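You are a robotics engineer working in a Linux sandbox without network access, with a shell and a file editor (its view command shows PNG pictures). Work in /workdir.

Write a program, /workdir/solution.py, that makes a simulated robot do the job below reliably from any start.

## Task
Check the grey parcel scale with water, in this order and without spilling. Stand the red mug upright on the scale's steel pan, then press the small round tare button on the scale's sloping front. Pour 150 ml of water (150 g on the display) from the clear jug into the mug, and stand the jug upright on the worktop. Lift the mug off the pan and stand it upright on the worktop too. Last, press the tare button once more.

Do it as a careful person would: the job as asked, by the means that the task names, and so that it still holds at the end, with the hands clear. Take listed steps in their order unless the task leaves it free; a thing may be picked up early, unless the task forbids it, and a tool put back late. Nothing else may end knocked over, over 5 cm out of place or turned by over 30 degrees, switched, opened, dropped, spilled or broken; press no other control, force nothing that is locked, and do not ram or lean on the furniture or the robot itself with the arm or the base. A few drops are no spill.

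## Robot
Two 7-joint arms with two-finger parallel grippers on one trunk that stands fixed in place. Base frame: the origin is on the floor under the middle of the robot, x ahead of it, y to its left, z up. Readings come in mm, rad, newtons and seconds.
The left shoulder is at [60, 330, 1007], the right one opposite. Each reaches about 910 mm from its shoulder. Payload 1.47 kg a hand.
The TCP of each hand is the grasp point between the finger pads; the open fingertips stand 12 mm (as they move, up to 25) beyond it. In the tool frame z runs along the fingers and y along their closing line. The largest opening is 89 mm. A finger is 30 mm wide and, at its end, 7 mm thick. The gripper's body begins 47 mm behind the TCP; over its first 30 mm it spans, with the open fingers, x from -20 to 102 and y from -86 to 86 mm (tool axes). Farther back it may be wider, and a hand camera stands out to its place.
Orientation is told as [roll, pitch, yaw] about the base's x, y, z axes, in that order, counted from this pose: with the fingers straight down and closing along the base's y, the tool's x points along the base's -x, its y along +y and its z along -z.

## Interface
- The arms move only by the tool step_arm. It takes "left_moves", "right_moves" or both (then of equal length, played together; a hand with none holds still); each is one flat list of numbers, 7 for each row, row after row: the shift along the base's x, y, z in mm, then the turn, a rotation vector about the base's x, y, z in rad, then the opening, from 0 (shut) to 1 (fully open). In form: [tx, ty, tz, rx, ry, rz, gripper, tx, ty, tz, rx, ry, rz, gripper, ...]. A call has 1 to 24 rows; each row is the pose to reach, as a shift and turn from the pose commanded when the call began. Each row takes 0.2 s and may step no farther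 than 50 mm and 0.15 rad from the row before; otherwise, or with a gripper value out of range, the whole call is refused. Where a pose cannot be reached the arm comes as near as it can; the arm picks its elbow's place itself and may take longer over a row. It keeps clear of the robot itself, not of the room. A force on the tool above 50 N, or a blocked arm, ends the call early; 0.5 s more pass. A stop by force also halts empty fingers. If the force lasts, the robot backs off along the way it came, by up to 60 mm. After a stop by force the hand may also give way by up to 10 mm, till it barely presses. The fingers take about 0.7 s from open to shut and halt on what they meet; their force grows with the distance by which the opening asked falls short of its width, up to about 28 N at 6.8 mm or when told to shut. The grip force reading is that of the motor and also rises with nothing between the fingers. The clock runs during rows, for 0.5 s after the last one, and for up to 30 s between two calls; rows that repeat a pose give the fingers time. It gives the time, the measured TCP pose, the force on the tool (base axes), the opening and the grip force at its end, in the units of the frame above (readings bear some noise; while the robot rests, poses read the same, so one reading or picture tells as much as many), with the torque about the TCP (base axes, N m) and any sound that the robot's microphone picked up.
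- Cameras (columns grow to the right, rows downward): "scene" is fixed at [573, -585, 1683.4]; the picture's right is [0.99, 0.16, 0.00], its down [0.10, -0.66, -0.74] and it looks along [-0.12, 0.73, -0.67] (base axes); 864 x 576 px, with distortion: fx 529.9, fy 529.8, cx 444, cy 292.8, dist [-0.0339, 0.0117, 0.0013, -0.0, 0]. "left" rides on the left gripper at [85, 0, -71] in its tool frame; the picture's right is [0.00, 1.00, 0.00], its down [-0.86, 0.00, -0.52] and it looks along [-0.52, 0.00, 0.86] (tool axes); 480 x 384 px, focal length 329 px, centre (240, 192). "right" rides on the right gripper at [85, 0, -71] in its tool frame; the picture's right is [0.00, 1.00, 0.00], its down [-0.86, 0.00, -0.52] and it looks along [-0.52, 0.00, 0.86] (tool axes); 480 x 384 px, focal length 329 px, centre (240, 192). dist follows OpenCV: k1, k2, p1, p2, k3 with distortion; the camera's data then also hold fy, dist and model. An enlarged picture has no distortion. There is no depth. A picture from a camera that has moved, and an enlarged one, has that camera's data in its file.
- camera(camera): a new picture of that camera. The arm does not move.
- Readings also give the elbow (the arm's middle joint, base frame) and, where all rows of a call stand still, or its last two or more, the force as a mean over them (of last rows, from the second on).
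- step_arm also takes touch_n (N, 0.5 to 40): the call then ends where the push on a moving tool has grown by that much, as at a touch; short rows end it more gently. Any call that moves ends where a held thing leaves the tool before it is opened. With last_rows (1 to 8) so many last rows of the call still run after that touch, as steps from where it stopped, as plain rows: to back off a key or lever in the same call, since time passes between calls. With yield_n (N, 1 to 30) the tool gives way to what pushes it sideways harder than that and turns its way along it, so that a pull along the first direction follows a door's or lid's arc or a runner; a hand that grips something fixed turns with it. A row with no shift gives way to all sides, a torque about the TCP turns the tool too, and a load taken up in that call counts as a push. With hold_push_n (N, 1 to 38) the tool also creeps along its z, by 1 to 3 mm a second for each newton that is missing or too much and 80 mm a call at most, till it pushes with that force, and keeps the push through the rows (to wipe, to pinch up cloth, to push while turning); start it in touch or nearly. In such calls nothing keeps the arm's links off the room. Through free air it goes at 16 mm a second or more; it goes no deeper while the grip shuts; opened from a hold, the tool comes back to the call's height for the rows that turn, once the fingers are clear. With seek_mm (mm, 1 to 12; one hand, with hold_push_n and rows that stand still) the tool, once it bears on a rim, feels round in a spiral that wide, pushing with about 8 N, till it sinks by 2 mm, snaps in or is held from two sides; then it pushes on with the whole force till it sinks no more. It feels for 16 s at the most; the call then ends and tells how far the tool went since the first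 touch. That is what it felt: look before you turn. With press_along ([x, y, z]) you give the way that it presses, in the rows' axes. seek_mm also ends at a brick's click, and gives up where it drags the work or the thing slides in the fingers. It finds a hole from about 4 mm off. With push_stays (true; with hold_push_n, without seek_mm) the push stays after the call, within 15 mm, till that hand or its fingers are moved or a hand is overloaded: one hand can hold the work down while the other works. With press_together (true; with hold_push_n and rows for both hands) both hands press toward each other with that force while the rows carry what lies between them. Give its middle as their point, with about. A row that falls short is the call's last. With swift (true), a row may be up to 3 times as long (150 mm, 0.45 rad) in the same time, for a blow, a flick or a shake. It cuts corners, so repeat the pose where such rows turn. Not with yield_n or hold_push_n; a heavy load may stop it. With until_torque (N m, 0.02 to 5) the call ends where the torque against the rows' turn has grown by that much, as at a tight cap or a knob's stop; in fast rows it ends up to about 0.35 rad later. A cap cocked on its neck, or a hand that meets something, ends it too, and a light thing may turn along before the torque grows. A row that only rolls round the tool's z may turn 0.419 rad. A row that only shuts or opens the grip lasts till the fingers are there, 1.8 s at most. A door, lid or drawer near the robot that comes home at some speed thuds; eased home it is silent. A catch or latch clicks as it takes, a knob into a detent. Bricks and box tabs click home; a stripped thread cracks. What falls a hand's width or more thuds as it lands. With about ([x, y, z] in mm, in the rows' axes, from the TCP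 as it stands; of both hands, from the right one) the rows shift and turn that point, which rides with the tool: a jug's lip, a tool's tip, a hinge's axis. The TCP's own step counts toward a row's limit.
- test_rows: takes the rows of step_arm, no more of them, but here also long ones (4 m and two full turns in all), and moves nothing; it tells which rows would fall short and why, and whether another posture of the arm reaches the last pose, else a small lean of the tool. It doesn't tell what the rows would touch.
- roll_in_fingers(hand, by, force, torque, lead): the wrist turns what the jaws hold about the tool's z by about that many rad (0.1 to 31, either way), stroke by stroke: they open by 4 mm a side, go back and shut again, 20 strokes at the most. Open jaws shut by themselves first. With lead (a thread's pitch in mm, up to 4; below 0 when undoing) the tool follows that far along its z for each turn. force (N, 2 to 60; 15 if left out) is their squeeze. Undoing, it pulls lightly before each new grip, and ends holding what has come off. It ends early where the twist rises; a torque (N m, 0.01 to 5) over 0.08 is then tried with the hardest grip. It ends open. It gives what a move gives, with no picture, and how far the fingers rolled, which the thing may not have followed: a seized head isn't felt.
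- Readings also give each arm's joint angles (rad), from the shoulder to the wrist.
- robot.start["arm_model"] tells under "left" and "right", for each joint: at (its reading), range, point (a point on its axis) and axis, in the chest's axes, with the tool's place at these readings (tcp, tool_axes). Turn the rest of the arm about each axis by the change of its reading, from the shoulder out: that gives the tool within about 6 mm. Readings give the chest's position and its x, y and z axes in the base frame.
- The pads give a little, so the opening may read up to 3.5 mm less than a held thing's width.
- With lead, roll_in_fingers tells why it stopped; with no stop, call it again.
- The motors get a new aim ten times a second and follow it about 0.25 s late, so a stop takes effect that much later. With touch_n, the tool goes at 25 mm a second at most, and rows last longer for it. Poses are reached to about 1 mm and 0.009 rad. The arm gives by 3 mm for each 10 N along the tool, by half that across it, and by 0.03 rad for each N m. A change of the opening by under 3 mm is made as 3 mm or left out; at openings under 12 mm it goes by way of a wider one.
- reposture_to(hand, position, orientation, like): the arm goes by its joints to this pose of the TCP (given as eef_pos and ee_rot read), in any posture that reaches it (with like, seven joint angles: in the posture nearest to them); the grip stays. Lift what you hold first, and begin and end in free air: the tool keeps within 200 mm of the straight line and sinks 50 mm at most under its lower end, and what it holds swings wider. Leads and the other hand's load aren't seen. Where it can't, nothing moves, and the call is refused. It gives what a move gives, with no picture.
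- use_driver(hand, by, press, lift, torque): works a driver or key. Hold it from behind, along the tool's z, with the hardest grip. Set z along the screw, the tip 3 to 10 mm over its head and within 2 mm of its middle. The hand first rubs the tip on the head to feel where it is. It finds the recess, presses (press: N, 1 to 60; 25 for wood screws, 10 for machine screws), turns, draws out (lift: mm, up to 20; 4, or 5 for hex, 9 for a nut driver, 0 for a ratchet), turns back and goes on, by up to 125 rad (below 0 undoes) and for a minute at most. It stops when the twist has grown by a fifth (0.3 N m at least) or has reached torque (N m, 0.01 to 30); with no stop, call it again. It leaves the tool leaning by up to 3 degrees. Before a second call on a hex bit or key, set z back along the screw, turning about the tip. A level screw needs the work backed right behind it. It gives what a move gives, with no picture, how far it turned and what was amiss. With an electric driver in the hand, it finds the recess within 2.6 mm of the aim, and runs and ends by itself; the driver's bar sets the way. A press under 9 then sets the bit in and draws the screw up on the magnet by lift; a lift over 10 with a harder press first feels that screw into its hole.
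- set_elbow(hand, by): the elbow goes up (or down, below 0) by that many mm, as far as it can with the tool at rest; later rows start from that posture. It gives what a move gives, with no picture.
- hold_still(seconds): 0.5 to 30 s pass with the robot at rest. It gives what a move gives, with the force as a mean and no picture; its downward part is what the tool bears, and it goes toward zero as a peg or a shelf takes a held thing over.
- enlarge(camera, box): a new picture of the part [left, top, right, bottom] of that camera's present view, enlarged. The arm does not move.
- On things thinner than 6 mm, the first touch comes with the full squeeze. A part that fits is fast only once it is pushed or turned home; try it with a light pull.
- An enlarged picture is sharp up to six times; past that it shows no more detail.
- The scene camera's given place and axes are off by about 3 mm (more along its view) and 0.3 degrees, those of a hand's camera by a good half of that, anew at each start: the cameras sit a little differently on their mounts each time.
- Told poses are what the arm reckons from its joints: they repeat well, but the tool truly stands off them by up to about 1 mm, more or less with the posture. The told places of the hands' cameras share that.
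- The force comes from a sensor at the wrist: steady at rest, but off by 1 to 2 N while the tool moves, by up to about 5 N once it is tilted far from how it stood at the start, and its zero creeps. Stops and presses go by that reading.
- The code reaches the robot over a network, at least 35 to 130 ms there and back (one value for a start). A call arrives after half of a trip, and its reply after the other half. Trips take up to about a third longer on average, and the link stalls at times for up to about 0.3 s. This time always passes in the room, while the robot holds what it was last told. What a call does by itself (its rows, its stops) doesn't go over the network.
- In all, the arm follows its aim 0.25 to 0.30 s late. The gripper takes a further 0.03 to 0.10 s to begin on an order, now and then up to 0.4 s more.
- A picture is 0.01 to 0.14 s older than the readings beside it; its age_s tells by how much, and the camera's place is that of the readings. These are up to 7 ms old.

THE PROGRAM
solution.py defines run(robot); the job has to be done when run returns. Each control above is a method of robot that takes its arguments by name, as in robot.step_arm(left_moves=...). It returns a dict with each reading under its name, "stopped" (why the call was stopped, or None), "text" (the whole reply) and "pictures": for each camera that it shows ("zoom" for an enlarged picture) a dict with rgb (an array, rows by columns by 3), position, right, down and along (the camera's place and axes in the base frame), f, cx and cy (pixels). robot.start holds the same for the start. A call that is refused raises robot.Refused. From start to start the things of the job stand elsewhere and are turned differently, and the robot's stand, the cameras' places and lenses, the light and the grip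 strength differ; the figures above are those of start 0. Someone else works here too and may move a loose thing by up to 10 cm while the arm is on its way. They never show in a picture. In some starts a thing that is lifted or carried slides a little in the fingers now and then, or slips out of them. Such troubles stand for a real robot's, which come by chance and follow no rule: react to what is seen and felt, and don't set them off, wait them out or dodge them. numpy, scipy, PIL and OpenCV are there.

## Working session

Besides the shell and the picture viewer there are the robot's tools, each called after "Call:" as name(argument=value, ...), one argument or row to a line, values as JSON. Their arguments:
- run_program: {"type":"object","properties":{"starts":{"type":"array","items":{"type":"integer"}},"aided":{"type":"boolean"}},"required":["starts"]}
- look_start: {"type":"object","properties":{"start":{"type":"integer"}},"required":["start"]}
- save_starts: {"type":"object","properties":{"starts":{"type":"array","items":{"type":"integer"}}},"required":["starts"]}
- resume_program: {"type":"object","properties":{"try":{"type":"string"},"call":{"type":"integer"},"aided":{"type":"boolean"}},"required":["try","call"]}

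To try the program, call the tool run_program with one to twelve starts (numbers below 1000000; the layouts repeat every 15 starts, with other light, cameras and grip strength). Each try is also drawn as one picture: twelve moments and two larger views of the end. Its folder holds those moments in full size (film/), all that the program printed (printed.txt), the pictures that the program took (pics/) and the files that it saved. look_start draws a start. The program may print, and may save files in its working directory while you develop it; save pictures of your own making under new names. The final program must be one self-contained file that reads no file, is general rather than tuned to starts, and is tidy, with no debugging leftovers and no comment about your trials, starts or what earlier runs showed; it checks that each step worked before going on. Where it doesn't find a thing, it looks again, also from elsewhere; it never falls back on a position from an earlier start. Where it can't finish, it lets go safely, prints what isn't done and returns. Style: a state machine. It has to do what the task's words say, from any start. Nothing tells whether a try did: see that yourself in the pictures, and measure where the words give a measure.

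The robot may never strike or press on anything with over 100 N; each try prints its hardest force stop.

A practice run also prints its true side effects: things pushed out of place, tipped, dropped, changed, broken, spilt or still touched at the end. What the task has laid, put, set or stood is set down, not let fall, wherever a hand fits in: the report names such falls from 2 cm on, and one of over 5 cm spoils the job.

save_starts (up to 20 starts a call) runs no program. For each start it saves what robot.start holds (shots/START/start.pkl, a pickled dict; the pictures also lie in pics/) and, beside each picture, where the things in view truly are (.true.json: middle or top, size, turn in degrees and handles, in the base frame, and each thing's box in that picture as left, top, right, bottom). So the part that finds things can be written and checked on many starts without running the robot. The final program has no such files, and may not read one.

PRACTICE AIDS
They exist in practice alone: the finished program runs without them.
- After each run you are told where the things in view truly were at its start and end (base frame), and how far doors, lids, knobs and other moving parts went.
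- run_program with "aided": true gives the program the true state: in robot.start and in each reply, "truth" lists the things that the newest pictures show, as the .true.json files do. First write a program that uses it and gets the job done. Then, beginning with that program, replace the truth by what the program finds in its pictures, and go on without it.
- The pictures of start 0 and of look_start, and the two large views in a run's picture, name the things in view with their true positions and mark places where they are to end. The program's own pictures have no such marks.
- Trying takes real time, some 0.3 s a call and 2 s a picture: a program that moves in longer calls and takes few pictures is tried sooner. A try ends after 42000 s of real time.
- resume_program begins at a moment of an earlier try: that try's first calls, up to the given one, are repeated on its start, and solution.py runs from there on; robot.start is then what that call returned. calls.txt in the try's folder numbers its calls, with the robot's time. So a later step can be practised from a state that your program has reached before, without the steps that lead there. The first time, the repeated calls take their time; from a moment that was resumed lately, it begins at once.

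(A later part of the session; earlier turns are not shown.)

```bash
cd /workdir; ls; wc -l src/*.py w/*.py; cat w/build.sh w/cfg.py w/guard.py w/mockall.sh
```

```text
__pycache__
pics
runs
shots
solution.py
src
start0
w
    37 src/a_head.py
    93 src/b_geom.py
   294 src/c_arm.py
   200 src/d_ways.py
   125 src/e_rig.py
    74 src/f_view.py
    56 src/g_display.py
    49 src/i_eyes.py
   499 src/j_job.py
     3 w/cfg.py
    14 w/dev.py
    10 w/e2.py
    17 w/e3.py
    23 w/e4.py
    38 w/e5.py
    74 w/explore.py
    63 w/explore2.py
    15 w/guard.py
    17 w/lib0.py
    81 w/lib1.py
    63 w/mock.py
    12 w/mont.py
   103 w/shadow.py
    11 w/t_balls.py
     5 w/t_hang.py
    14 w/t_mug.py
    22 w/t_ocr.py
    15 w/t_ocr2.py
    22 w/t_plan.py
    16 w/t_relay.py
    31 w/tools.py
  2096 total
#!/bin/bash
# development build: sources + extras + real-time watchdog
cd /workdir; cat src/[a-z]_*.py "$@" w/guard.py > solution.py; python3 -m py_compile solution.py && wc -l solution.py
grep -n "^\s*while " solution.py && echo "!!! WHILE LOOP !!!"
exit 0

REAL_LIMIT=1500; DRY=False; WATCH_POUR=True
USE_TRUTH={'find_mug','find_jug','find_scale','find_button','fit_held_jug'}


import faulthandler as _fh, signal as _sg, sys as _sys
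_inner_run = run
def run(robot):
    limit = globals().get('REAL_LIMIT', 1200)
    try: _fh.dump_traceback_later(limit + 60, exit=True, file=_sys.__stderr__)
    except Exception as e: print('no faulthandler', e)
    def ring(*a): raise SystemExit('WATCHDOG')
    try: _sg.signal(_sg.SIGALRM, ring); _sg.alarm(limit)
    except Exception as e: print('no alarm', e)
    try: return _inner_run(robot)
    finally:
        try: _sg.alarm(0); _fh.cancel_dump_traceback_later()
        except Exception: pass
#!/bin/bash
cd /tmp/mock; cp /workdir/solution.py s.py
for s in ${@:-$(seq 0 14)}; do echo $s; done | OMP_NUM_THREADS=1 xargs -P2 -I{} sh -c 'timeout 200 python3 /workdir/w/mock.py {} s.py > m{}.txt 2>&1'
for s in ${@:-$(seq 0 14)}; do echo "$s: rep $(grep -c reposture m$s.txt) look $(grep look_from m$s.txt | sed 's/.*look_from \(.\).*/\1/' | tr -d '\n') | $(grep begin m$s.txt | head -5| sed 's/.*begin \(.\)[a-z]* cost \([0-9.]*\) open \([0-9]*\) pitch \([-0-9]*\).*/\1\2o\3p\4/' | tr '\n' ' ') | $(grep -v '^\[' m$s.txt | sed 's/The scale is checked./OK/;s/mock ended after//' | uniq | tail -5 | cut -c1-110 | tr '\n' ';')"; done
```

```bash
cd /workdir; cat src/a_head.py src/b_geom.py src/c_arm.py
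```

```text
"""Check a parcel scale with 150 g of water, using two arms.

Lengths are in mm and poses are 4x4 matrices in the robot's base frame. The frames of the things:
  scale  origin in the middle of the pan's top, x to its right, y to its back, z up
  mug    origin in the middle of its foot, x toward the handle, z up
  jug    origin in the middle of its foot, x toward the handle (the spout is at -x), z up
"""
import collections
import itertools
import re

import cv2
import numpy as np
from scipy.spatial.transform import Rotation

TARGET_GRAMS = 150

# The things' own measures.
PAN_HEIGHT = 105                                  # of the pan's top over the worktop
PAN_CORNERS = np.array([[x, y, 0.0] for x, y in ((-152, -113), (152, -113), (152, 113), (-152, 113))])
BUTTON = np.array([60, -164.5, -39.0])            # middle of the tare button's face
SLOPE = np.array([0, -0.51, 0.86])                # normal of the scale's sloping front
WINDOW = np.array([0, 125, 277.0])                # middle of the display's window
MUG_HEIGHT, MUG_RADIUS = 95, 39
JUG_HEIGHT, JUG_RADIUS, JUG_FOOT_RADIUS = 209, 49, 50
LIP = np.array([-61, 0, 209.0])                   # where the water leaves the spout
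HANDLE_BAR = np.array([104, 0, 136.0])            # where the fingers take the jug's handle


class Trouble(Exception):
    """A step did not work; the state machine decides how to go on."""


class NoWay(Trouble):
    """An arm can't get where it should; nothing has been touched."""


# ---------------------------------------------------------------- geometry

X, Y, Z = np.eye(3)
FINGERS_DOWN = np.diag([-1.0, 1.0, -1.0])
HANDS = ("left", "right")
CAMERAS = ("scene", *HANDS)


def other(hand):
    return HANDS[hand == "left"]


def unit(v):
    v = np.asarray(v, float)
    return v / np.linalg.norm(v, axis=-1, keepdims=True)


def pose(R=np.eye(3), p=(0, 0, 0)):
    T = np.eye(4)
    T[:3, :3], T[:3, 3] = R, p
    return T


def shift(*p):
    return pose(p=np.ravel(p))


def rotation(vector):
    return cv2.Rodrigues(np.asarray(vector, float))[0]


def turn(axis, degrees, about=(0, 0, 0)):
    R = rotation(unit(axis) * np.radians(degrees))
    return pose(R, np.asarray(about, float) - R @ np.asarray(about, float))


def standing(p, heading):
    """The pose of an upright thing."""
    return shift(p) @ turn(Z, heading)


def facing(z, x, p):
    """The pose at p whose z axis is z and whose x axis is as near to x as can be."""
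    z = unit(z)
    x = unit(x - z * np.dot(x, z))
    return pose(np.column_stack([x, np.cross(z, x), z]), p)


def inv(T):
    return pose(T[:3, :3].T, -T[:3, :3].T @ T[:3, 3])


def apply(T, points):
    """Points (k, 3) or a point, carried by a pose or by a stack of poses."""
    points = np.asarray(points, float)
    if points.ndim == 1:
        return T[..., :3, :3] @ points + T[..., :3, 3]
    return points @ np.swapaxes(T[..., :3, :3], -1, -2) + T[..., None, :3, 3]


def bearing(v):
    return float(np.degrees(np.arctan2(v[1], v[0])))


def heading_of(T):
    """Where a thing's x axis would point if the thing were righted about its y axis."""
    return bearing(T[:3, 1]) - 90


def lean_of(T):
    return float(np.degrees(np.arccos(np.clip(T[2, 2], -1, 1))))


def wrap(degrees):
    return (degrees + 180) % 360 - 180


def step_between(A, B):
    """Shift and rotation vector from pose A to pose B."""
    return B[:3, 3] - A[:3, 3], cv2.Rodrigues(B[:3, :3] @ A[:3, :3].T)[0].ravel()


def line(A, B, n):
    """n poses on the straight way from A (left out) to B."""
    d, w = step_between(A, B)
    return [pose(rotation(w * k / n) @ A[:3, :3], A[:3, 3] + d * k / n) for k in range(1, n + 1)]


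def circle(radius, height, n):
    a = np.arange(n) * 2 * np.pi / n
    return np.column_stack([radius * np.cos(a), radius * np.sin(a), np.full(n, height)])


# ---------------------------------------------------------------- arms and the room around them

FULL_OPENING = 89
CAMERA_MOUNT = facing([-0.5175, 0, 0.8557], Y, [85, 0, -71])
# Balls (x, y, z, radius) that cover the hand in the tool's frame, and the held things in theirs.
HAND_BALLS = np.array([[0, 0, -250, 55], [0, 0, -200, 50], [0, 0, -155, 48], [0, 22, -115, 44], [0, -22, -115, 44],
                       [0, 30, -80, 34], [0, -30, -80, 34], [85, 0, -74, 25], [58, 0, -100, 22], [-45, 0, -125, 30]],
                      float)
MUG_BALLS = np.array([[*p, 20] for h in (19, 77) for p in circle(24, h, 6)] + [[60, 0, 55, 24]], float)
JUG_BALLS = np.array([[*p, 25] for r, h in ((38, 23), (38, 70), (32, 125), (30, 188)) for p in circle(r, h, 8)]
                     + [[-52, 0, 202, 12], [90, 0, 160, 26], [90, 0, 100, 26]], float)


def finger_balls(opening):
    shut = np.array([[0, side * y, z, radius] for side in (1, -1)
                     for y, z, radius in ((2, 2, 16), (6, -22, 18), (22, -52, 22))], float)
    return shut + np.asarray(opening)[..., None, None] / 2 * np.sign(shut) * [0, 1, 0, 0]


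def carry_balls(T, balls):
    centres = apply(T, balls[..., :3])
    return np.concatenate([centres, np.broadcast_to(balls[..., 3:], centres.shape[:-1] + (1,))], -1)


class Arm:
    """Kinematics of one arm; every method works on a batch of postures."""

    def __init__(self, start, hand):
        model = start["arm_model"][hand]
        chest = pose(np.array(start["chest axes"]).T, start["chest position"])
        self.reference = np.array(model["at"])
        self.low, self.high = np.array(model["range"]).T
        self.points = apply(chest, model["point"])
        self.axes = unit(np.array(model["axis"]) @ chest[:3, :3].T)
        self.crosses = np.array([np.cross(np.eye(3), a) for a in self.axes])
        self.tool = chest @ facing(model["tool_axes"][2], np.array(model["tool_axes"][0]), model["tcp"])
        self.shoulder = self.points[0]
        self.mirror = np.sign(self.axes[0, 2])
        self.column = np.array([[*(self.shoulder - depth * Z), 75] for depth in (0, 100, 200)])

    def forward(self, q):
        """Tool poses, joint points and joint axes."""
        angle = (np.atleast_2d(q) - self.reference)[..., None, None]
        turns = np.eye(3) + np.sin(angle) * self.crosses + (1 - np.cos(angle)) * (self.crosses @ self.crosses)
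        n = len(angle)
        points, axes = np.empty((n, 7, 3)), np.empty((n, 7, 3))
        R, p = np.broadcast_to(np.eye(3), (n, 3, 3)), self.shoulder
        for i in range(7):
            p = p + R @ (self.points[i] - self.points[max(i - 1, 0)])
            points[:, i], axes[:, i] = p, R @ self.axes[i]
            R = R @ turns[:, i]
        T = np.tile(np.eye(4), (n, 1, 1))
        T[:, :3, :3], T[:, :3, 3] = R @ self.tool[:3, :3], p + R @ (self.tool[:3, 3] - self.points[6])
        return T, points, axes

    def solve(self, goal, q, rounds):
        """The postures that reach the goal poses with the least change from q, and how far they miss."""
        reach = 300.0
        for k in range(rounds + 1):
            T, points, axes = self.forward(q)
            D = goal[..., :3, :3] @ np.swapaxes(T[:, :3, :3], 1, 2)
            sine = (D[:, [2, 0, 1], [1, 2, 0]] - D[:, [1, 2, 0], [2, 0, 1]]) / 2
            size = np.linalg.norm(sine, axis=1) + 1e-12
            angle = np.arctan2(size, (np.trace(D, axis1=1, axis2=2) - 1) / 2)
            miss = np.hstack([(goal[..., :3, 3] - T[:, :3, 3]) / reach, sine * (angle / size)[:, None]])
            if k == rounds:
                return q, np.linalg.norm(miss, axis=1) * reach
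            Jt = np.concatenate([np.cross(axes, T[:, None, :3, 3] - points) / reach, axes], 2)
            dq = (Jt @ np.linalg.solve(np.swapaxes(Jt, 1, 2) @ Jt + 1e-3 * np.eye(6), miss[..., None]))[..., 0]
            dq *= np.minimum(1, 0.5 / (np.abs(dq).max(1, keepdims=True) + 1e-9))
            q = np.clip(q + dq, self.low, self.high)

    def track(self, poses, q):
        """The postures that the arm takes when it follows the poses from the posture q."""
        postures = [np.atleast_2d(q)]
        for T in poses:
            postures.append(self.solve(T, postures[-1], 5)[0])
        return np.vstack(postures[1:])

    def seeds(self, goal, n, rng):
        """Postures with the elbow up, turned roughly toward the goal."""
        _, points, _ = self.forward(np.array([0, 0, 0, 1.5, 0, 1.5, 0]) * np.ones((1, 7)))
        swing = wrap(bearing(goal[:3, 3] - self.shoulder) - bearing(points[0, 4] - self.shoulder))
        middle = np.array([np.radians(swing) * self.mirror, 0, 0, 1.6, 0, 1.2, 0])
        spread = np.array([1.0, 0.7, 0.9, 0.7, 1.8, 1.2, 2.6])
        return np.clip(middle + spread * rng.uniform(-1, 1, (n, 7)), self.low, self.high)

    def leeway(self, q):
        """How far (rad) the postures are from a joint's end, or from a stretched elbow."""
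        _, points, _ = self.forward(q)
        upper, lower = unit(points[:, 3] - points[:, 1]), unit(points[:, 4] - points[:, 3])
        bend = np.arccos(np.clip((upper * lower).sum(1), -1, 1))
        return np.minimum(np.minimum(q - self.low, self.high - q).min(1), bend - 0.25)

    def balls(self, q):
        """Tool poses, and balls that cover the links from the upper arm to the hand's body."""
        T, points, axes = self.forward(q)
        shoulder, top, elbow, wrist = points[:, 1], points[:, 2], points[:, 3], points[:, 4]
        heel = wrist - axes[:, 4] * ((wrist - elbow) * axes[:, 4]).sum(1, keepdims=True)
        side2, side4, side6 = (self.mirror * axes[:, i] for i in (1, 3, 5))
        links = [(shoulder + 0.35 * (top - shoulder) + 30 * side2, 72), (shoulder + 0.7 * (top - shoulder), 58),
                 (elbow + 35 * side4, 66), (elbow - 55 * side4, 66)]
        links += [(heel + k * (wrist - heel) + a * side4 + b * side6, r) for k, a, b, r in (
            (0.1, -25, 0, 62), (0.3, 0, 0, 52), (0.5, 0, 0, 50), (0.68, 0, -35, 50), (0.85, 0, -58, 48),
            (1, 0, -58, 52), (1, 0, 10, 56))]
        links = np.stack([np.column_stack([c, np.full(len(c), r)]) for c, r in links], 1)
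        return T, np.concatenate([links, carry_balls(T, HAND_BALLS)], 1)


def box_gap(p, low, high):
    d = np.maximum(np.asarray(low) - p, p - np.asarray(high))
    return np.linalg.norm(np.maximum(d, 0), axis=-1) + np.minimum(d.max(-1), 0)


def thing_gap(name, p):
    """Distance of points, given in its own frame, from the mug or the jug."""
    low_radius, top_radius, height, handle_low, handle_high = {
        "mug": (40, 40, 95, (30, -8, 22), (78, 8, 88)),
        "jug": (64, 52, 211, (-64, -13, 50), (112, 13, 195))}[name]
    radius = low_radius + (top_radius - low_radius) * np.clip(p[..., 2] / height, 0, 1)
    d = np.stack([np.hypot(p[..., 0], p[..., 1]) - radius, np.abs(p[..., 2] - height / 2) - height / 2], -1)
    body = np.linalg.norm(np.maximum(d, 0), axis=-1) + np.minimum(d.max(-1), 0)
    return np.minimum(body, box_gap(p, handle_low, handle_high))


def ball_gap(a, b):
    """The least gap between each set of balls in a (n, k, 4) and the balls b (m, 4) or (n, m, 4)."""
    square = ((a[..., :3] ** 2).sum(-1)[..., None] + (b[..., :3] ** 2).sum(-1)[..., None, :]
              - 2 * a[..., :3] @ np.swapaxes(b[..., :3], -1, -2))
    return (np.sqrt(np.maximum(square, 0)) - a[..., 3, None] - b[..., None, :, 3]).min((-1, -2))


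class Room:
    """What an arm has to keep clear of: the scale, the worktop, the wall, loose things and the other arm.

    While the scale has not been found, all that lies ahead of the robot and under the height worktop counts as taken.
    """

    FAR = 3000
    # Boxes in the scale's frame. Whatever stands beside the scale is given room up to the pan's height.
    BOXES = {"display": ((-92, 120, 212), (92, 170, 320)), "post": ((-20, 125, -110), (20, 170, 220)),
             "wall": ((-FAR, 165, -FAR), (FAR, FAR, FAR)), "beside": ((165, -160, -FAR), (FAR, FAR, 10)),
             "doorway": ((-FAR, 20, -FAR), (-380, FAR, FAR))}

    def __init__(self, scale, worktop, things, robot_balls):
        self.scale, self.worktop, self.things, self.robot_balls = scale, worktop, dict(things), robot_balls

    def gap(self, balls, skip=(), near=()):
        """The least gap of each set of balls (n, k, 4). The things named in near may be approached closely."""
        p = balls[..., :3]
        gaps = {"pole": np.hypot(p[..., 0] + 50, p[..., 1]) - 50}
        if self.scale is None:
            gaps["unseen"] = box_gap(p, (250, -self.FAR, -self.FAR), (self.FAR, self.FAR, self.worktop))
        else:
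            s = apply(inv(self.scale), p)
            gaps["worktop"] = p[..., 2] - self.worktop
            gaps["scale"] = np.maximum(box_gap(s, (-162, -203, -120), (162, 165, 0)), (s - BUTTON) @ SLOPE)
            gaps.update({name: box_gap(s, *box) for name, box in self.BOXES.items()})
        gaps.update({name: thing_gap(name, apply(inv(T), p)) for name, T in self.things.items()})
        least = np.min([g + 25 * (name in near) for name, g in gaps.items() if name not in skip], 0)
        return np.minimum((least - balls[..., 3]).min(-1), ball_gap(balls, self.robot_balls))

    def arm_gap(self, arm, q, opening, load=None, touches=()):
        """The least gap of an arm in the postures q, with its fingers and its load (name, pose in the tool)."""
        T, body = arm.balls(q)
        carried = (load[0],) if load else ()
        own_root = np.concatenate([np.broadcast_to(arm.column, (len(T), 3, 4)), body[:, :4]], 1)
        tips = carry_balls(T, finger_balls(opening))
        gaps = [self.gap(body, skip=carried, near=touches),
                ball_gap(np.concatenate([body[:, 10:], tips], 1), own_root) + 40]
        if load:
            held = T @ load[1]
            balls = carry_balls(held, MUG_BALLS if load[0] == "mug" else JUG_BALLS)
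            tips = np.concatenate([tips, balls], 1)
            gaps.append(ball_gap(balls, np.concatenate([own_root, body[:, 4:11]], 1)))
        gaps.append(self.gap(tips, skip=(*carried, *touches)))
        return np.min(gaps, 0)


# ---------------------------------------------------------------- planning

LEAST_GAP = 12
LEAST_LEEWAY = 0.12


class Leg:
    """A stretch of tool poses, what the hand carries on it and what it means to touch."""

    def __init__(self, poses, load=None, touches=(), opening=FULL_OPENING):
        self.poses, self.load, self.touches, self.opening = poses, load, touches, opening


class Way:
    """One way of doing a step: named legs, a cost, and whatever the step wants to remember about it."""

    def __init__(self, legs, cost=0.0, **facts):
        self.legs, self.cost = legs, cost
        self.hand = self.posture = None
        self.__dict__.update(facts)


def entry_postures(arm, room, ways, now, rng):
    """For each way, a few different postures that reach its first pose."""
    groups = {}
    for i, way in enumerate(ways):
        groups.setdefault(next(iter(way.legs.values())).poses[0].round(3).tobytes(), []).append(i)
    first = [next(iter(ways[members[0]].legs.values())) for members in groups.values()]
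    tries = int(np.clip(2400 // len(first), 10, 60))
    seeds = np.vstack([np.vstack([now, arm.seeds(leg.poses[0], tries - 1, rng)]) for leg in first])
    q, miss = arm.solve(np.repeat([leg.poses[0] for leg in first], tries, 0), seeds, 22)
    leeway = arm.leeway(q)
    elbow = arm.forward(q)[1][:, 3, 2] - arm.shoulder[2]
    good = (miss < 1) & (leeway > LEAST_LEEWAY) & (elbow > 60)
    good &= room.arm_gap(arm, q, np.repeat([leg.opening for leg in first], tries), touches=first[0].touches) > LEAST_GAP
    merit = np.minimum(leeway, 0.7) + elbow / 500
    owners, postures = [], []
    for g, members in enumerate(groups.values()):
        kept = []
        for k in sorted(np.flatnonzero(good[g * tries:(g + 1) * tries]) + g * tries, key=lambda k: -merit[k]):
            if len(kept) < 8 and all(np.abs(q[k] - q[j]).max() > 0.45 for j in kept):
                kept.append(k)
        for i, k in itertools.product(members, kept):
            owners.append(i)
            postures.append(q[k])
    return np.array(owners, int), np.reshape(postures, (-1, 7))


def rank_ways(arm, hand, room, ways, now, stay=False, caution=1.0):
    """The ways that the arm can follow, best first. With stay, they begin in the posture now."""
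    if stay:
        owners, entry = np.arange(len(ways)), np.tile(now, (len(ways), 1))
    elif ways:
        owners, entry = entry_postures(arm, room, ways, now, np.random.default_rng(0))
    if not ways or not len(owners):
        return []
    q = entry
    gap, leeway = np.full(len(q), 60.0), np.full(len(q), 0.6)
    for name, like in ways[0].legs.items():
        poses = np.array([way.legs[name].poses for way in ways])
        loads = like.load and np.array([way.legs[name].load[1] for way in ways])
        openings = np.array([way.legs[name].opening for way in ways])
        for k in range(poses.shape[1]):
            q, miss = arm.solve(poses[owners, k], q, 4)
            load = like.load and (like.load[0], loads[owners])
            gap = np.minimum(gap, room.arm_gap(arm, q, openings[owners], load, like.touches))
            leeway = np.minimum(leeway, arm.leeway(q))
            alive = (miss < 2) & (gap > caution * LEAST_GAP) & (leeway > caution * LEAST_LEEWAY)
            owners, entry, q, gap, leeway = (a[alive] for a in (owners, entry, q, gap, leeway))
            if not len(owners):
                return []
    cost = np.array([way.cost for way in ways])[owners] + 0.08 * np.abs(entry - now).sum(1)
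    cost += 3 * (1 - gap / 60) ** 2 + 4 * (1 - leeway / 0.6) ** 2
    ranked = {}
    for k in np.argsort(cost):
        if owners[k] not in ranked:
            facts = {**ways[owners[k]].__dict__, "cost": cost[k], "hand": hand, "posture": entry[k],
                     "plain_cost": ways[owners[k]].cost}
            ranked[owners[k]] = Way(**facts)
    return list(ranked.values())


def joint_route(arm, room, start, goal, opening):
    """Postures that lead from start to goal through free air, joined by straight lines in joint space."""
    def free(a, b):
        a, b = np.broadcast_arrays(np.atleast_2d(a), np.atleast_2d(b))
        k = np.linspace(0, 1, int(np.abs(b - a).max() / 0.09) + 3)[:, None, None]
        q = a + k * (b - a)
        gap = room.arm_gap(arm, q.reshape(-1, 7), opening).reshape(len(k), -1)
        moved_off = 40 * np.abs(b - a).max(1) * np.minimum(k[..., 0], 1 - k[..., 0])
        return (gap >= np.minimum(30, np.minimum(gap[0], gap[-1]) - 3 + moved_off)).all(0)

    if free(start, goal)[0]:
        return [goal]
    rng = np.random.default_rng(0)
    from_start, to_goal = [], []
    for spread in (0.3, 0.5, 0.7, 1.0, 1.3):
        q = start + rng.uniform(0, 1, (240, 1)) * (goal - start) + rng.normal(0, spread, (240, 7))
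        q = np.clip(q, arm.low + 0.15, arm.high - 0.15)
        q = q[(room.arm_gap(arm, q, opening) > 45) & (arm.leeway(q) > 0.1)]
        q = q[np.argsort(np.linalg.norm(q - start, axis=1) + np.linalg.norm(q - goal, axis=1))][:60]
        if not len(q):
            continue
        first, second = free(start, q), free(q, goal)
        if (first & second).any():
            return [q[first & second][0], goal]
        from_start += list(q[first][:6])
        to_goal += list(q[second][:6])
        for a in from_start if to_goal else ():
            joined = free(a, np.array(to_goal))
            if joined.any():
                return [a, to_goal[np.argmax(joined)], goal]
    return None
```

```bash
cd /workdir; cat src/d_ways.py src/e_rig.py
```

```text
# ---------------------------------------------------------------- the ways of doing each step

HANDLE_OPENING, RIM_OPENING = 48, 36
STAND_OFF = 100
FINGERTIP = 25                      # how far the shut fingertips stand beyond the TCP
POUR_BEGIN, POUR_END = 52, 92       # tilts (degrees) between which the spout has to be over the mug


def back_off(T, distance):
    return T @ shift(0, 0, -distance)


def raised(T, height):
    return shift(0, 0, height) @ T


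def mug_grasps(mug, outward):
    """Tool poses in the mug's frame, with their costs: across the body, or on the rim where that can't be done."""
    for (pitch, camera), swing in itertools.product(((15, 1), (30, 1), (45, 1), (60, 1), (72, 1), (84, 1), (75, -1)),
                                                    range(-90, 91, 15)):
        heading = wrap(outward + swing - heading_of(mug))
        tool = turn(Y, pitch) @ facing(X, camera * Z, (-3, 0, 0))
        cost = abs(swing) / 200 + abs(pitch - 55) / 60
        # The mug's handle has to be beyond the fingers, or under a steep hand.
        if abs(heading) < 55 or (abs(heading) > 125 and pitch >= 45):
            yield turn(Z, heading) @ shift(0, 0, MUG_HEIGHT - 20) @ tool, heading, FULL_OPENING, cost
        for side in (1, -1):
            if pitch >= 60 and abs(wrap(heading + 90 * side)) > 55:
                on_rim = shift(0, side * (MUG_RADIUS - 2), MUG_HEIGHT - 10)
                yield turn(Z, heading) @ on_rim @ tool, heading, RIM_OPENING, cost + 1.5


def mug_taking(arm, room):
    """Ways to get hold of the mug."""
    mug = room.things["mug"]
    ways = []
    for grasp, heading, opening, cost in mug_grasps(mug, bearing(mug[:3, 3] - arm.shoulder)):
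        take, entry = mug @ grasp, back_off(mug @ grasp, STAND_OFF)
        ways.append(Way({"enter": Leg([entry], opening=opening), "reach": Leg(line(entry, take, 3), None, ("mug",), opening)},
                        cost, take=take, held=inv(grasp), heading=heading, opening=opening))
    return ways


def mug_carrying(arm, room, taken, spots):
    """The ways that go on from a hold on the mug and stand it on a spot (foot's place, its ground, cost)."""
    take, held, opening = taken.take, taken.held, taken.opening
    load, grip = ("mug", held), opening - 12
    mug = take @ held
    origin = "scale" if mug[2, 3] > room.worktop + PAN_HEIGHT / 2 else "worktop"
    ways = []
    for (spot, ground, cost), swing in itertools.product(spots, (-45, -22, 0, 22, 45)):
        put = standing(spot, bearing(spot - arm.shoulder) + swing - taken.heading) @ inv(held)
        up, over = raised(take, 38), raised(put, 38)
        low, high = (up, over) if up[2, 3] < over[2, 3] else (over, up)
        across = np.cross(Z, unit(high[:3, 3] - low[:3, 3] + 1e-3 * X))
        straight = line(low, high, 4)[0]
        for part, bow, clearance in ((0, 0, 38), (0.25, 0, 30), (0.25, 55, 30), (0.25, -55, 30), (0, 0, 135)):
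            via = shift(bow * across) @ (straight if part else low)
            via = raised(via, room.worktop + PAN_HEIGHT + clearance - (via @ held)[2, 3])
            legs = {"lift": Leg(line(take, up, 1), load, (origin,), grip),
                    "carry": Leg(line(up, via, 6) + line(via, over, 6), load, (), grip),
                    "lower": Leg(line(over, put, 1), load, (ground,), grip),
                    "leave": Leg(line(put, back_off(put, STAND_OFF), 2), None, ("mug",), opening)}
            ways.append(Way({**taken.legs, **legs}, taken.plain_cost + cost + abs(swing) / 200 + clearance / 150 + part,
                            take=take, put=put, held=held, heading=taken.heading, opening=opening, ground=ground))
    return ways


def jug_grasp(side, pitch):
    """The tool's pose in the jug's frame: from one side, one finger through the handle's loop, camera up."""
    return facing([0, side * np.cos(np.radians(pitch)), -np.sin(np.radians(pitch))], Z, HANDLE_BAR)


def tilted_jug(heading, tilt):
    return turn(Z, heading) @ turn(Y, -tilt)


def lowest(jug):
    balls = carry_balls(jug, JUG_BALLS)
    return (balls[:, 2] - balls[:, 3]).min()


def pouring_jug(mug, heading, tilt, spare=0):
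    """The jug's pose with its lip just over the mug, a little short of the middle, and its foot clear of the pan."""
    jug = tilted_jug(heading, tilt)
    lip = apply(mug, MUG_HEIGHT * Z) + apply(turn(Z, heading), [9, 0, 22 + spare])
    jug = shift(lip - apply(jug, LIP)) @ jug
    return raised(jug, max(0, mug[2, 3] + 25 + spare - lowest(jug)))


def jug_carry(a, b, turn_by, n):
    """Poses of the jug from a to b; its heading changes by turn_by and its handle goes straight."""
    heading, tilt, last_tilt = heading_of(a), lean_of(a), lean_of(b)
    first, last = apply(a, HANDLE_BAR), apply(b, HANDLE_BAR)
    poses = []
    for k in np.arange(1, n + 1) / n:
        jug = tilted_jug(heading + k * turn_by, tilt + k * (last_tilt - tilt))
        poses.append(shift(first + k * (last - first) - apply(jug, HANDLE_BAR)) @ jug)
    return poses


def carried_jug(foot, heading, level, tilt=20):
    """The jug over the place of its foot, tilted so that it wrenches less at the fingers."""
    jug = shift(foot) @ tilted_jug(heading, tilt)
    jug = shift((apply(standing(foot, heading), 110 * Z) - apply(jug, 110 * Z)) * [1, 1, 0]) @ jug
    return raised(jug, level - lowest(jug))


def hand_swing(arm, jug, side):
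    """By how many degrees the hand on the jug's handle points away from the arm's own direction."""
    return wrap(heading_of(jug) + 90 * side - bearing(apply(jug, HANDLE_BAR) - arm.shoulder))


def jug_taking(jug, grasp, up):
    take = jug @ grasp
    return {"enter": Leg([back_off(take, STAND_OFF)], opening=HANDLE_OPENING),
            "reach": Leg(line(back_off(take, STAND_OFF), take, 3), None, ("jug",), HANDLE_OPENING),
            "lift": Leg([T @ grasp for T in jug_carry(jug, up, 0, 5)], ("jug", inv(grasp)), ("worktop",), 18)}


def pour_legs(arm, up, mug, grasp, side, heading):
    """From the lifted jug to the end of the pour."""
    load = ("jug", inv(grasp))
    ready = pouring_jug(mug, heading, 35, spare=25)
    turn_by = wrap(heading - heading_of(up))
    if abs(hand_swing(arm, up, side) + turn_by) > 200:
        turn_by -= 360 * np.sign(turn_by)
    tilting = [pouring_jug(mug, heading, tilt, spare=20 * (tilt < POUR_BEGIN))
               for tilt in np.linspace(43, POUR_END, 7)]
    return {"carry": Leg([T @ grasp for T in jug_carry(up, ready, turn_by, 14)], load, opening=18),
            "pour": Leg([T @ grasp for T in tilting], load, ("mug", "scale"), 18)}


def pour_ways(arm, room):
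    """Ways to take the jug by its handle and to pour into the mug."""
    jug, mug = room.things["jug"], room.things["mug"]
    outward = bearing(mug[:3, 3] - arm.shoulder)
    ways = []
    for side, pitch, clearance in itertools.product((1, -1), (15, 30, 45), (50, 140)):
        grasp = jug_grasp(side, pitch)
        up = carried_jug(jug[:3, 3], heading_of(jug), room.worktop + PAN_HEIGHT + clearance)
        taking = jug_taking(jug, grasp, up)
        for swing in range(-75, 76, 15):
            heading = outward + swing - 90 * side
            ways.append(Way({**taking, **pour_legs(arm, up, mug, grasp, side, heading)},
                            clearance / 200 + abs(pitch - 25) / 40, take=jug @ grasp, held=inv(grasp),
                            heading=heading, opening=HANDLE_OPENING))
    return ways


def press_ways(scale):
    """Ways to press the tare button with the shut fingertips, square to it or with their leading edge."""
    button, normal = apply(scale, BUTTON), scale[:3, :3] @ SLOPE
    ways = []
    for lean, toward, spin in itertools.product((0, 15, 28), range(0, 360, 45), range(0, 360, 30)):
        if lean == 0 and toward:
            continue
        tip = facing(-normal, scale[:3, 1], button) @ turn(Z, toward) @ turn(Y, lean) @ turn(Z, spin - toward)
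        edge = np.tanh(-8 * normal @ tip[:3, :2]) * [12, 4.5]
        press = tip @ shift(*-edge, -FINGERTIP)
        entry = shift(90 * normal) @ press
        ways.append(Way({"enter": Leg([entry]), "press": Leg(line(entry, press, 3), touches=("scale",), opening=0)},
                        lean / 10, press=press, opening=FULL_OPENING))
    return ways


def look_ways(room, points, toward, distances, skip=(), cone=50):
    """Poses from which a hand's camera sees the points, from about the direction toward."""
    points = np.atleast_2d(points)
    middle = (points.min(0) + points.max(0)) / 2
    ways = []
    for azimuth, elevation, distance in itertools.product(range(0, 360, 18), (8, 22, 36, 50, 64, 78), distances):
        direction = apply(turn(Z, azimuth) @ turn(Y, -elevation), X)
        off = np.degrees(np.arccos(np.clip(direction @ unit(toward), -1, 1)))
        if off > cone:
            continue
        eye = middle + distance * direction
        rays = (eye + np.linspace(0.05, 0.86, 18)[:, None, None] * (points - eye)).reshape(1, -1, 3)
        sight = room.gap(np.concatenate([rays, np.zeros((1, rays.shape[1], 1))], -1), skip)[0]
        if sight < 8:
            continue
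        for roll in (0, 180):
            # Aiming a little low in the picture keeps the points clear of the fingers.
            camera = facing(-direction, np.cross(Z, -direction), eye) @ turn(Z, roll) @ turn(X, -7)
            seen = apply(inv(camera), points)
            u, v = (seen[:, :2] / seen[:, 2:]).T
            if np.abs(u).max() < 0.64 and v.min() > -0.52 and np.all(v < np.where(np.abs(u) < 0.26, 0.5, 0.13)):
                cost = (off / 35) ** 2 + distance / 350 + max(0, 1 - sight / 35)
                ways.append(Way({"enter": Leg([camera @ inv(CAMERA_MOUNT)])}, cost))
    return ways


def rest_ways(arm):
    """Poses beside the robot, out of the other arm's way."""
    out = np.sign(arm.shoulder[1])
    return [Way({"enter": Leg([shift(arm.shoulder + [x, out * y, 290]) @ turn(Z, out * yaw) @ pose(FINGERS_DOWN)])},
                abs(x - 200) / 100 + abs(y - 120) / 100)
            for x, y, yaw in itertools.product((120, 200, 280), (0, 120, 220), (0, 90, 180))]


# ---------------------------------------------------------------- the robot

class Rig:
    """The robot's controls in terms of poses; it keeps the last readings and the poses last commanded."""

    def __init__(self, robot):
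        self.robot, self.reading = robot, robot.start
        self.arms = {hand: Arm(robot.start, hand) for hand in HANDS}
        self.aim = {hand: self.tool(hand) for hand in HANDS}
        self.opening = {hand: FULL_OPENING for hand in HANDS}

    def read(self, hand, name):
        return np.array(self.reading[f"{hand}_{name}"], float)

    def tool(self, hand):
        R = Rotation.from_euler("xyz", self.read(hand, "ee_rot")).as_matrix()
        return pose(R @ FINGERS_DOWN, self.read(hand, "eef_pos"))

    def joints(self, hand):
        return self.read(hand, "joint angles")

    def width(self, hand):
        return float(self.read(hand, "gripper_width"))

    def balls(self, hand):
        T, body = self.arms[hand].balls(self.joints(hand))
        return np.vstack([self.arms[hand].column, body[0], carry_balls(T[0], finger_balls(self.width(hand)))])

    def wait(self, seconds):
        self.reading = self.robot.hold_still(seconds=seconds)

    def borne(self, hand):
        """The downward force on the resting tool."""
        self.wait(0.5)
        return -self.read(hand, "contact_force")[2]

    def step(self, hand, poses, **options):
        """One call with a row for each pose. Tells why the arm stopped early, if it did."""
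        rows = [[*np.concatenate(step_between(self.aim[hand], T)), self.opening[hand] / FULL_OPENING] for T in poses]
        try:
            self.reading = self.robot.step_arm(**{f"{hand}_moves": np.ravel(rows).tolist()}, **options)
        except self.robot.Refused as refusal:
            raise Trouble(f"a move of the {hand} arm was refused: {refusal}") from refusal
        stopped = self.reading["stopped"] or ("out of reach" if "out of reach" in self.reading["text"] else None)
        self.aim[hand] = self.tool(hand) if stopped else poses[-1]
        return stopped

    def follow(self, hand, poses, mm=35.0, degrees=6.0, **options):
        """Goes through the poses at up to mm and degrees a row, starting and ending softly."""
        if not len(poses):
            return None
        poses = [self.aim[hand], *poses]
        steps = [step_between(a, b) for a, b in zip(poses, poses[1:])]
        lengths = [max(np.linalg.norm(d) / mm, np.degrees(np.linalg.norm(w)) / degrees, 1e-6) for d, w in steps]
        marks = np.concatenate([[0], np.cumsum(lengths)])

        def at(mark):
            i = min(np.searchsorted(marks, mark, side="right"), len(steps)) - 1
            (d, w), k = steps[i], (mark - marks[i]) / lengths[i]
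            return pose(rotation(k * w) @ poses[i][:3, :3], poses[i][:3, 3] + k * d)

        ends = np.linspace(0, marks[-1], int(marks[-1] / 21) + 2)
        for begin, end in zip(ends, ends[1:]):
            n = int(end - begin) + 3 if end - begin > 1 else 1
            pace = np.cumsum(np.minimum(np.minimum(np.arange(n), np.arange(n)[::-1]) + 1, 3) ** 0.6)
            stopped = self.step(hand, [at(begin + (end - begin) * k) for k in pace / pace[-1]], **options)
            if stopped:
                return stopped
        return None

    def move(self, hand, poses, **options):
        """Like follow, where nothing should stop the arm."""
        stopped = self.follow(hand, poses, **options)
        if stopped:
            raise Trouble(f"the {hand} arm stopped: {stopped}")

    def grip(self, hand, opening):
        if opening != self.opening[hand]:
            self.opening[hand] = opening
            self.step(hand, [self.aim[hand]])

    def go_to_posture(self, hand, room, goal, will_do):
        """Takes an empty hand through free air to the posture goal, or to one near it of which will_do holds.

        Rows of poses leave the elbow to the robot, so they are used as far as they keep the arm near to its route.
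        """
        arm, opening = self.arms[hand], self.width(hand)
        route = joint_route(arm, room, self.joints(hand), goal, opening)
        if route is None:
            raise NoWay(f"no free way for the {hand} arm")
        corners = [self.joints(hand), *route]
        ends = [q for a, b in zip(corners, corners[1:]) for q in np.linspace(a, b, int(np.abs(b - a).max() / 0.9) + 2)[1:]]
        for k, end in enumerate(ends):
            rest = [self.joints(hand), *ends[k:]]
            wanted = np.vstack([np.linspace(a, b, 11)[1:] for a, b in zip(rest, rest[1:])])
            poses, balls = arm.balls(wanted)
            reached = arm.track(poses, rest[0])
            reached_poses, reached_balls = arm.balls(reached)
            gap = room.arm_gap(arm, reached, opening)
            safe = ((gap > np.minimum(25, room.arm_gap(arm, wanted, opening) - 5)) & (arm.leeway(reached) > 0.03)
                    & (np.abs(reached_poses - poses).max((1, 2)) < 1))
            if safe.all() and will_do(reached[-1]):
                self.move(hand, list(poses), mm=45, degrees=7.5)
                return
            on_route = safe[:10].all() and np.abs(reached_balls - balls)[:10].max() < 20 and k < len(ends) - 1
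            if on_route or not self.reposture(hand, end):
                if not safe[:10].all():
                    raise NoWay(f"the {hand} arm can't change its posture")
                self.move(hand, list(poses[:10]), mm=45, degrees=7.5)

    def reposture(self, hand, q):
        """Moves by the joints, for the changes that rows of poses don't bring about. Tells whether the robot did."""
        T = self.arms[hand].forward(q)[0][0]
        angles = Rotation.from_matrix(T[:3, :3] @ FINGERS_DOWN).as_euler("xyz")
        try:
            self.reading = self.robot.reposture_to(hand=hand, position=T[:3, 3].tolist(), orientation=angles.tolist(),
                                                   like=q.tolist())
        except self.robot.Refused:
            return False
        self.aim[hand] = self.tool(hand) if self.reading["stopped"] else T
        if self.reading["stopped"]:
            raise Trouble(f"the {hand} arm stopped: {self.reading['stopped']}")
        return True
```

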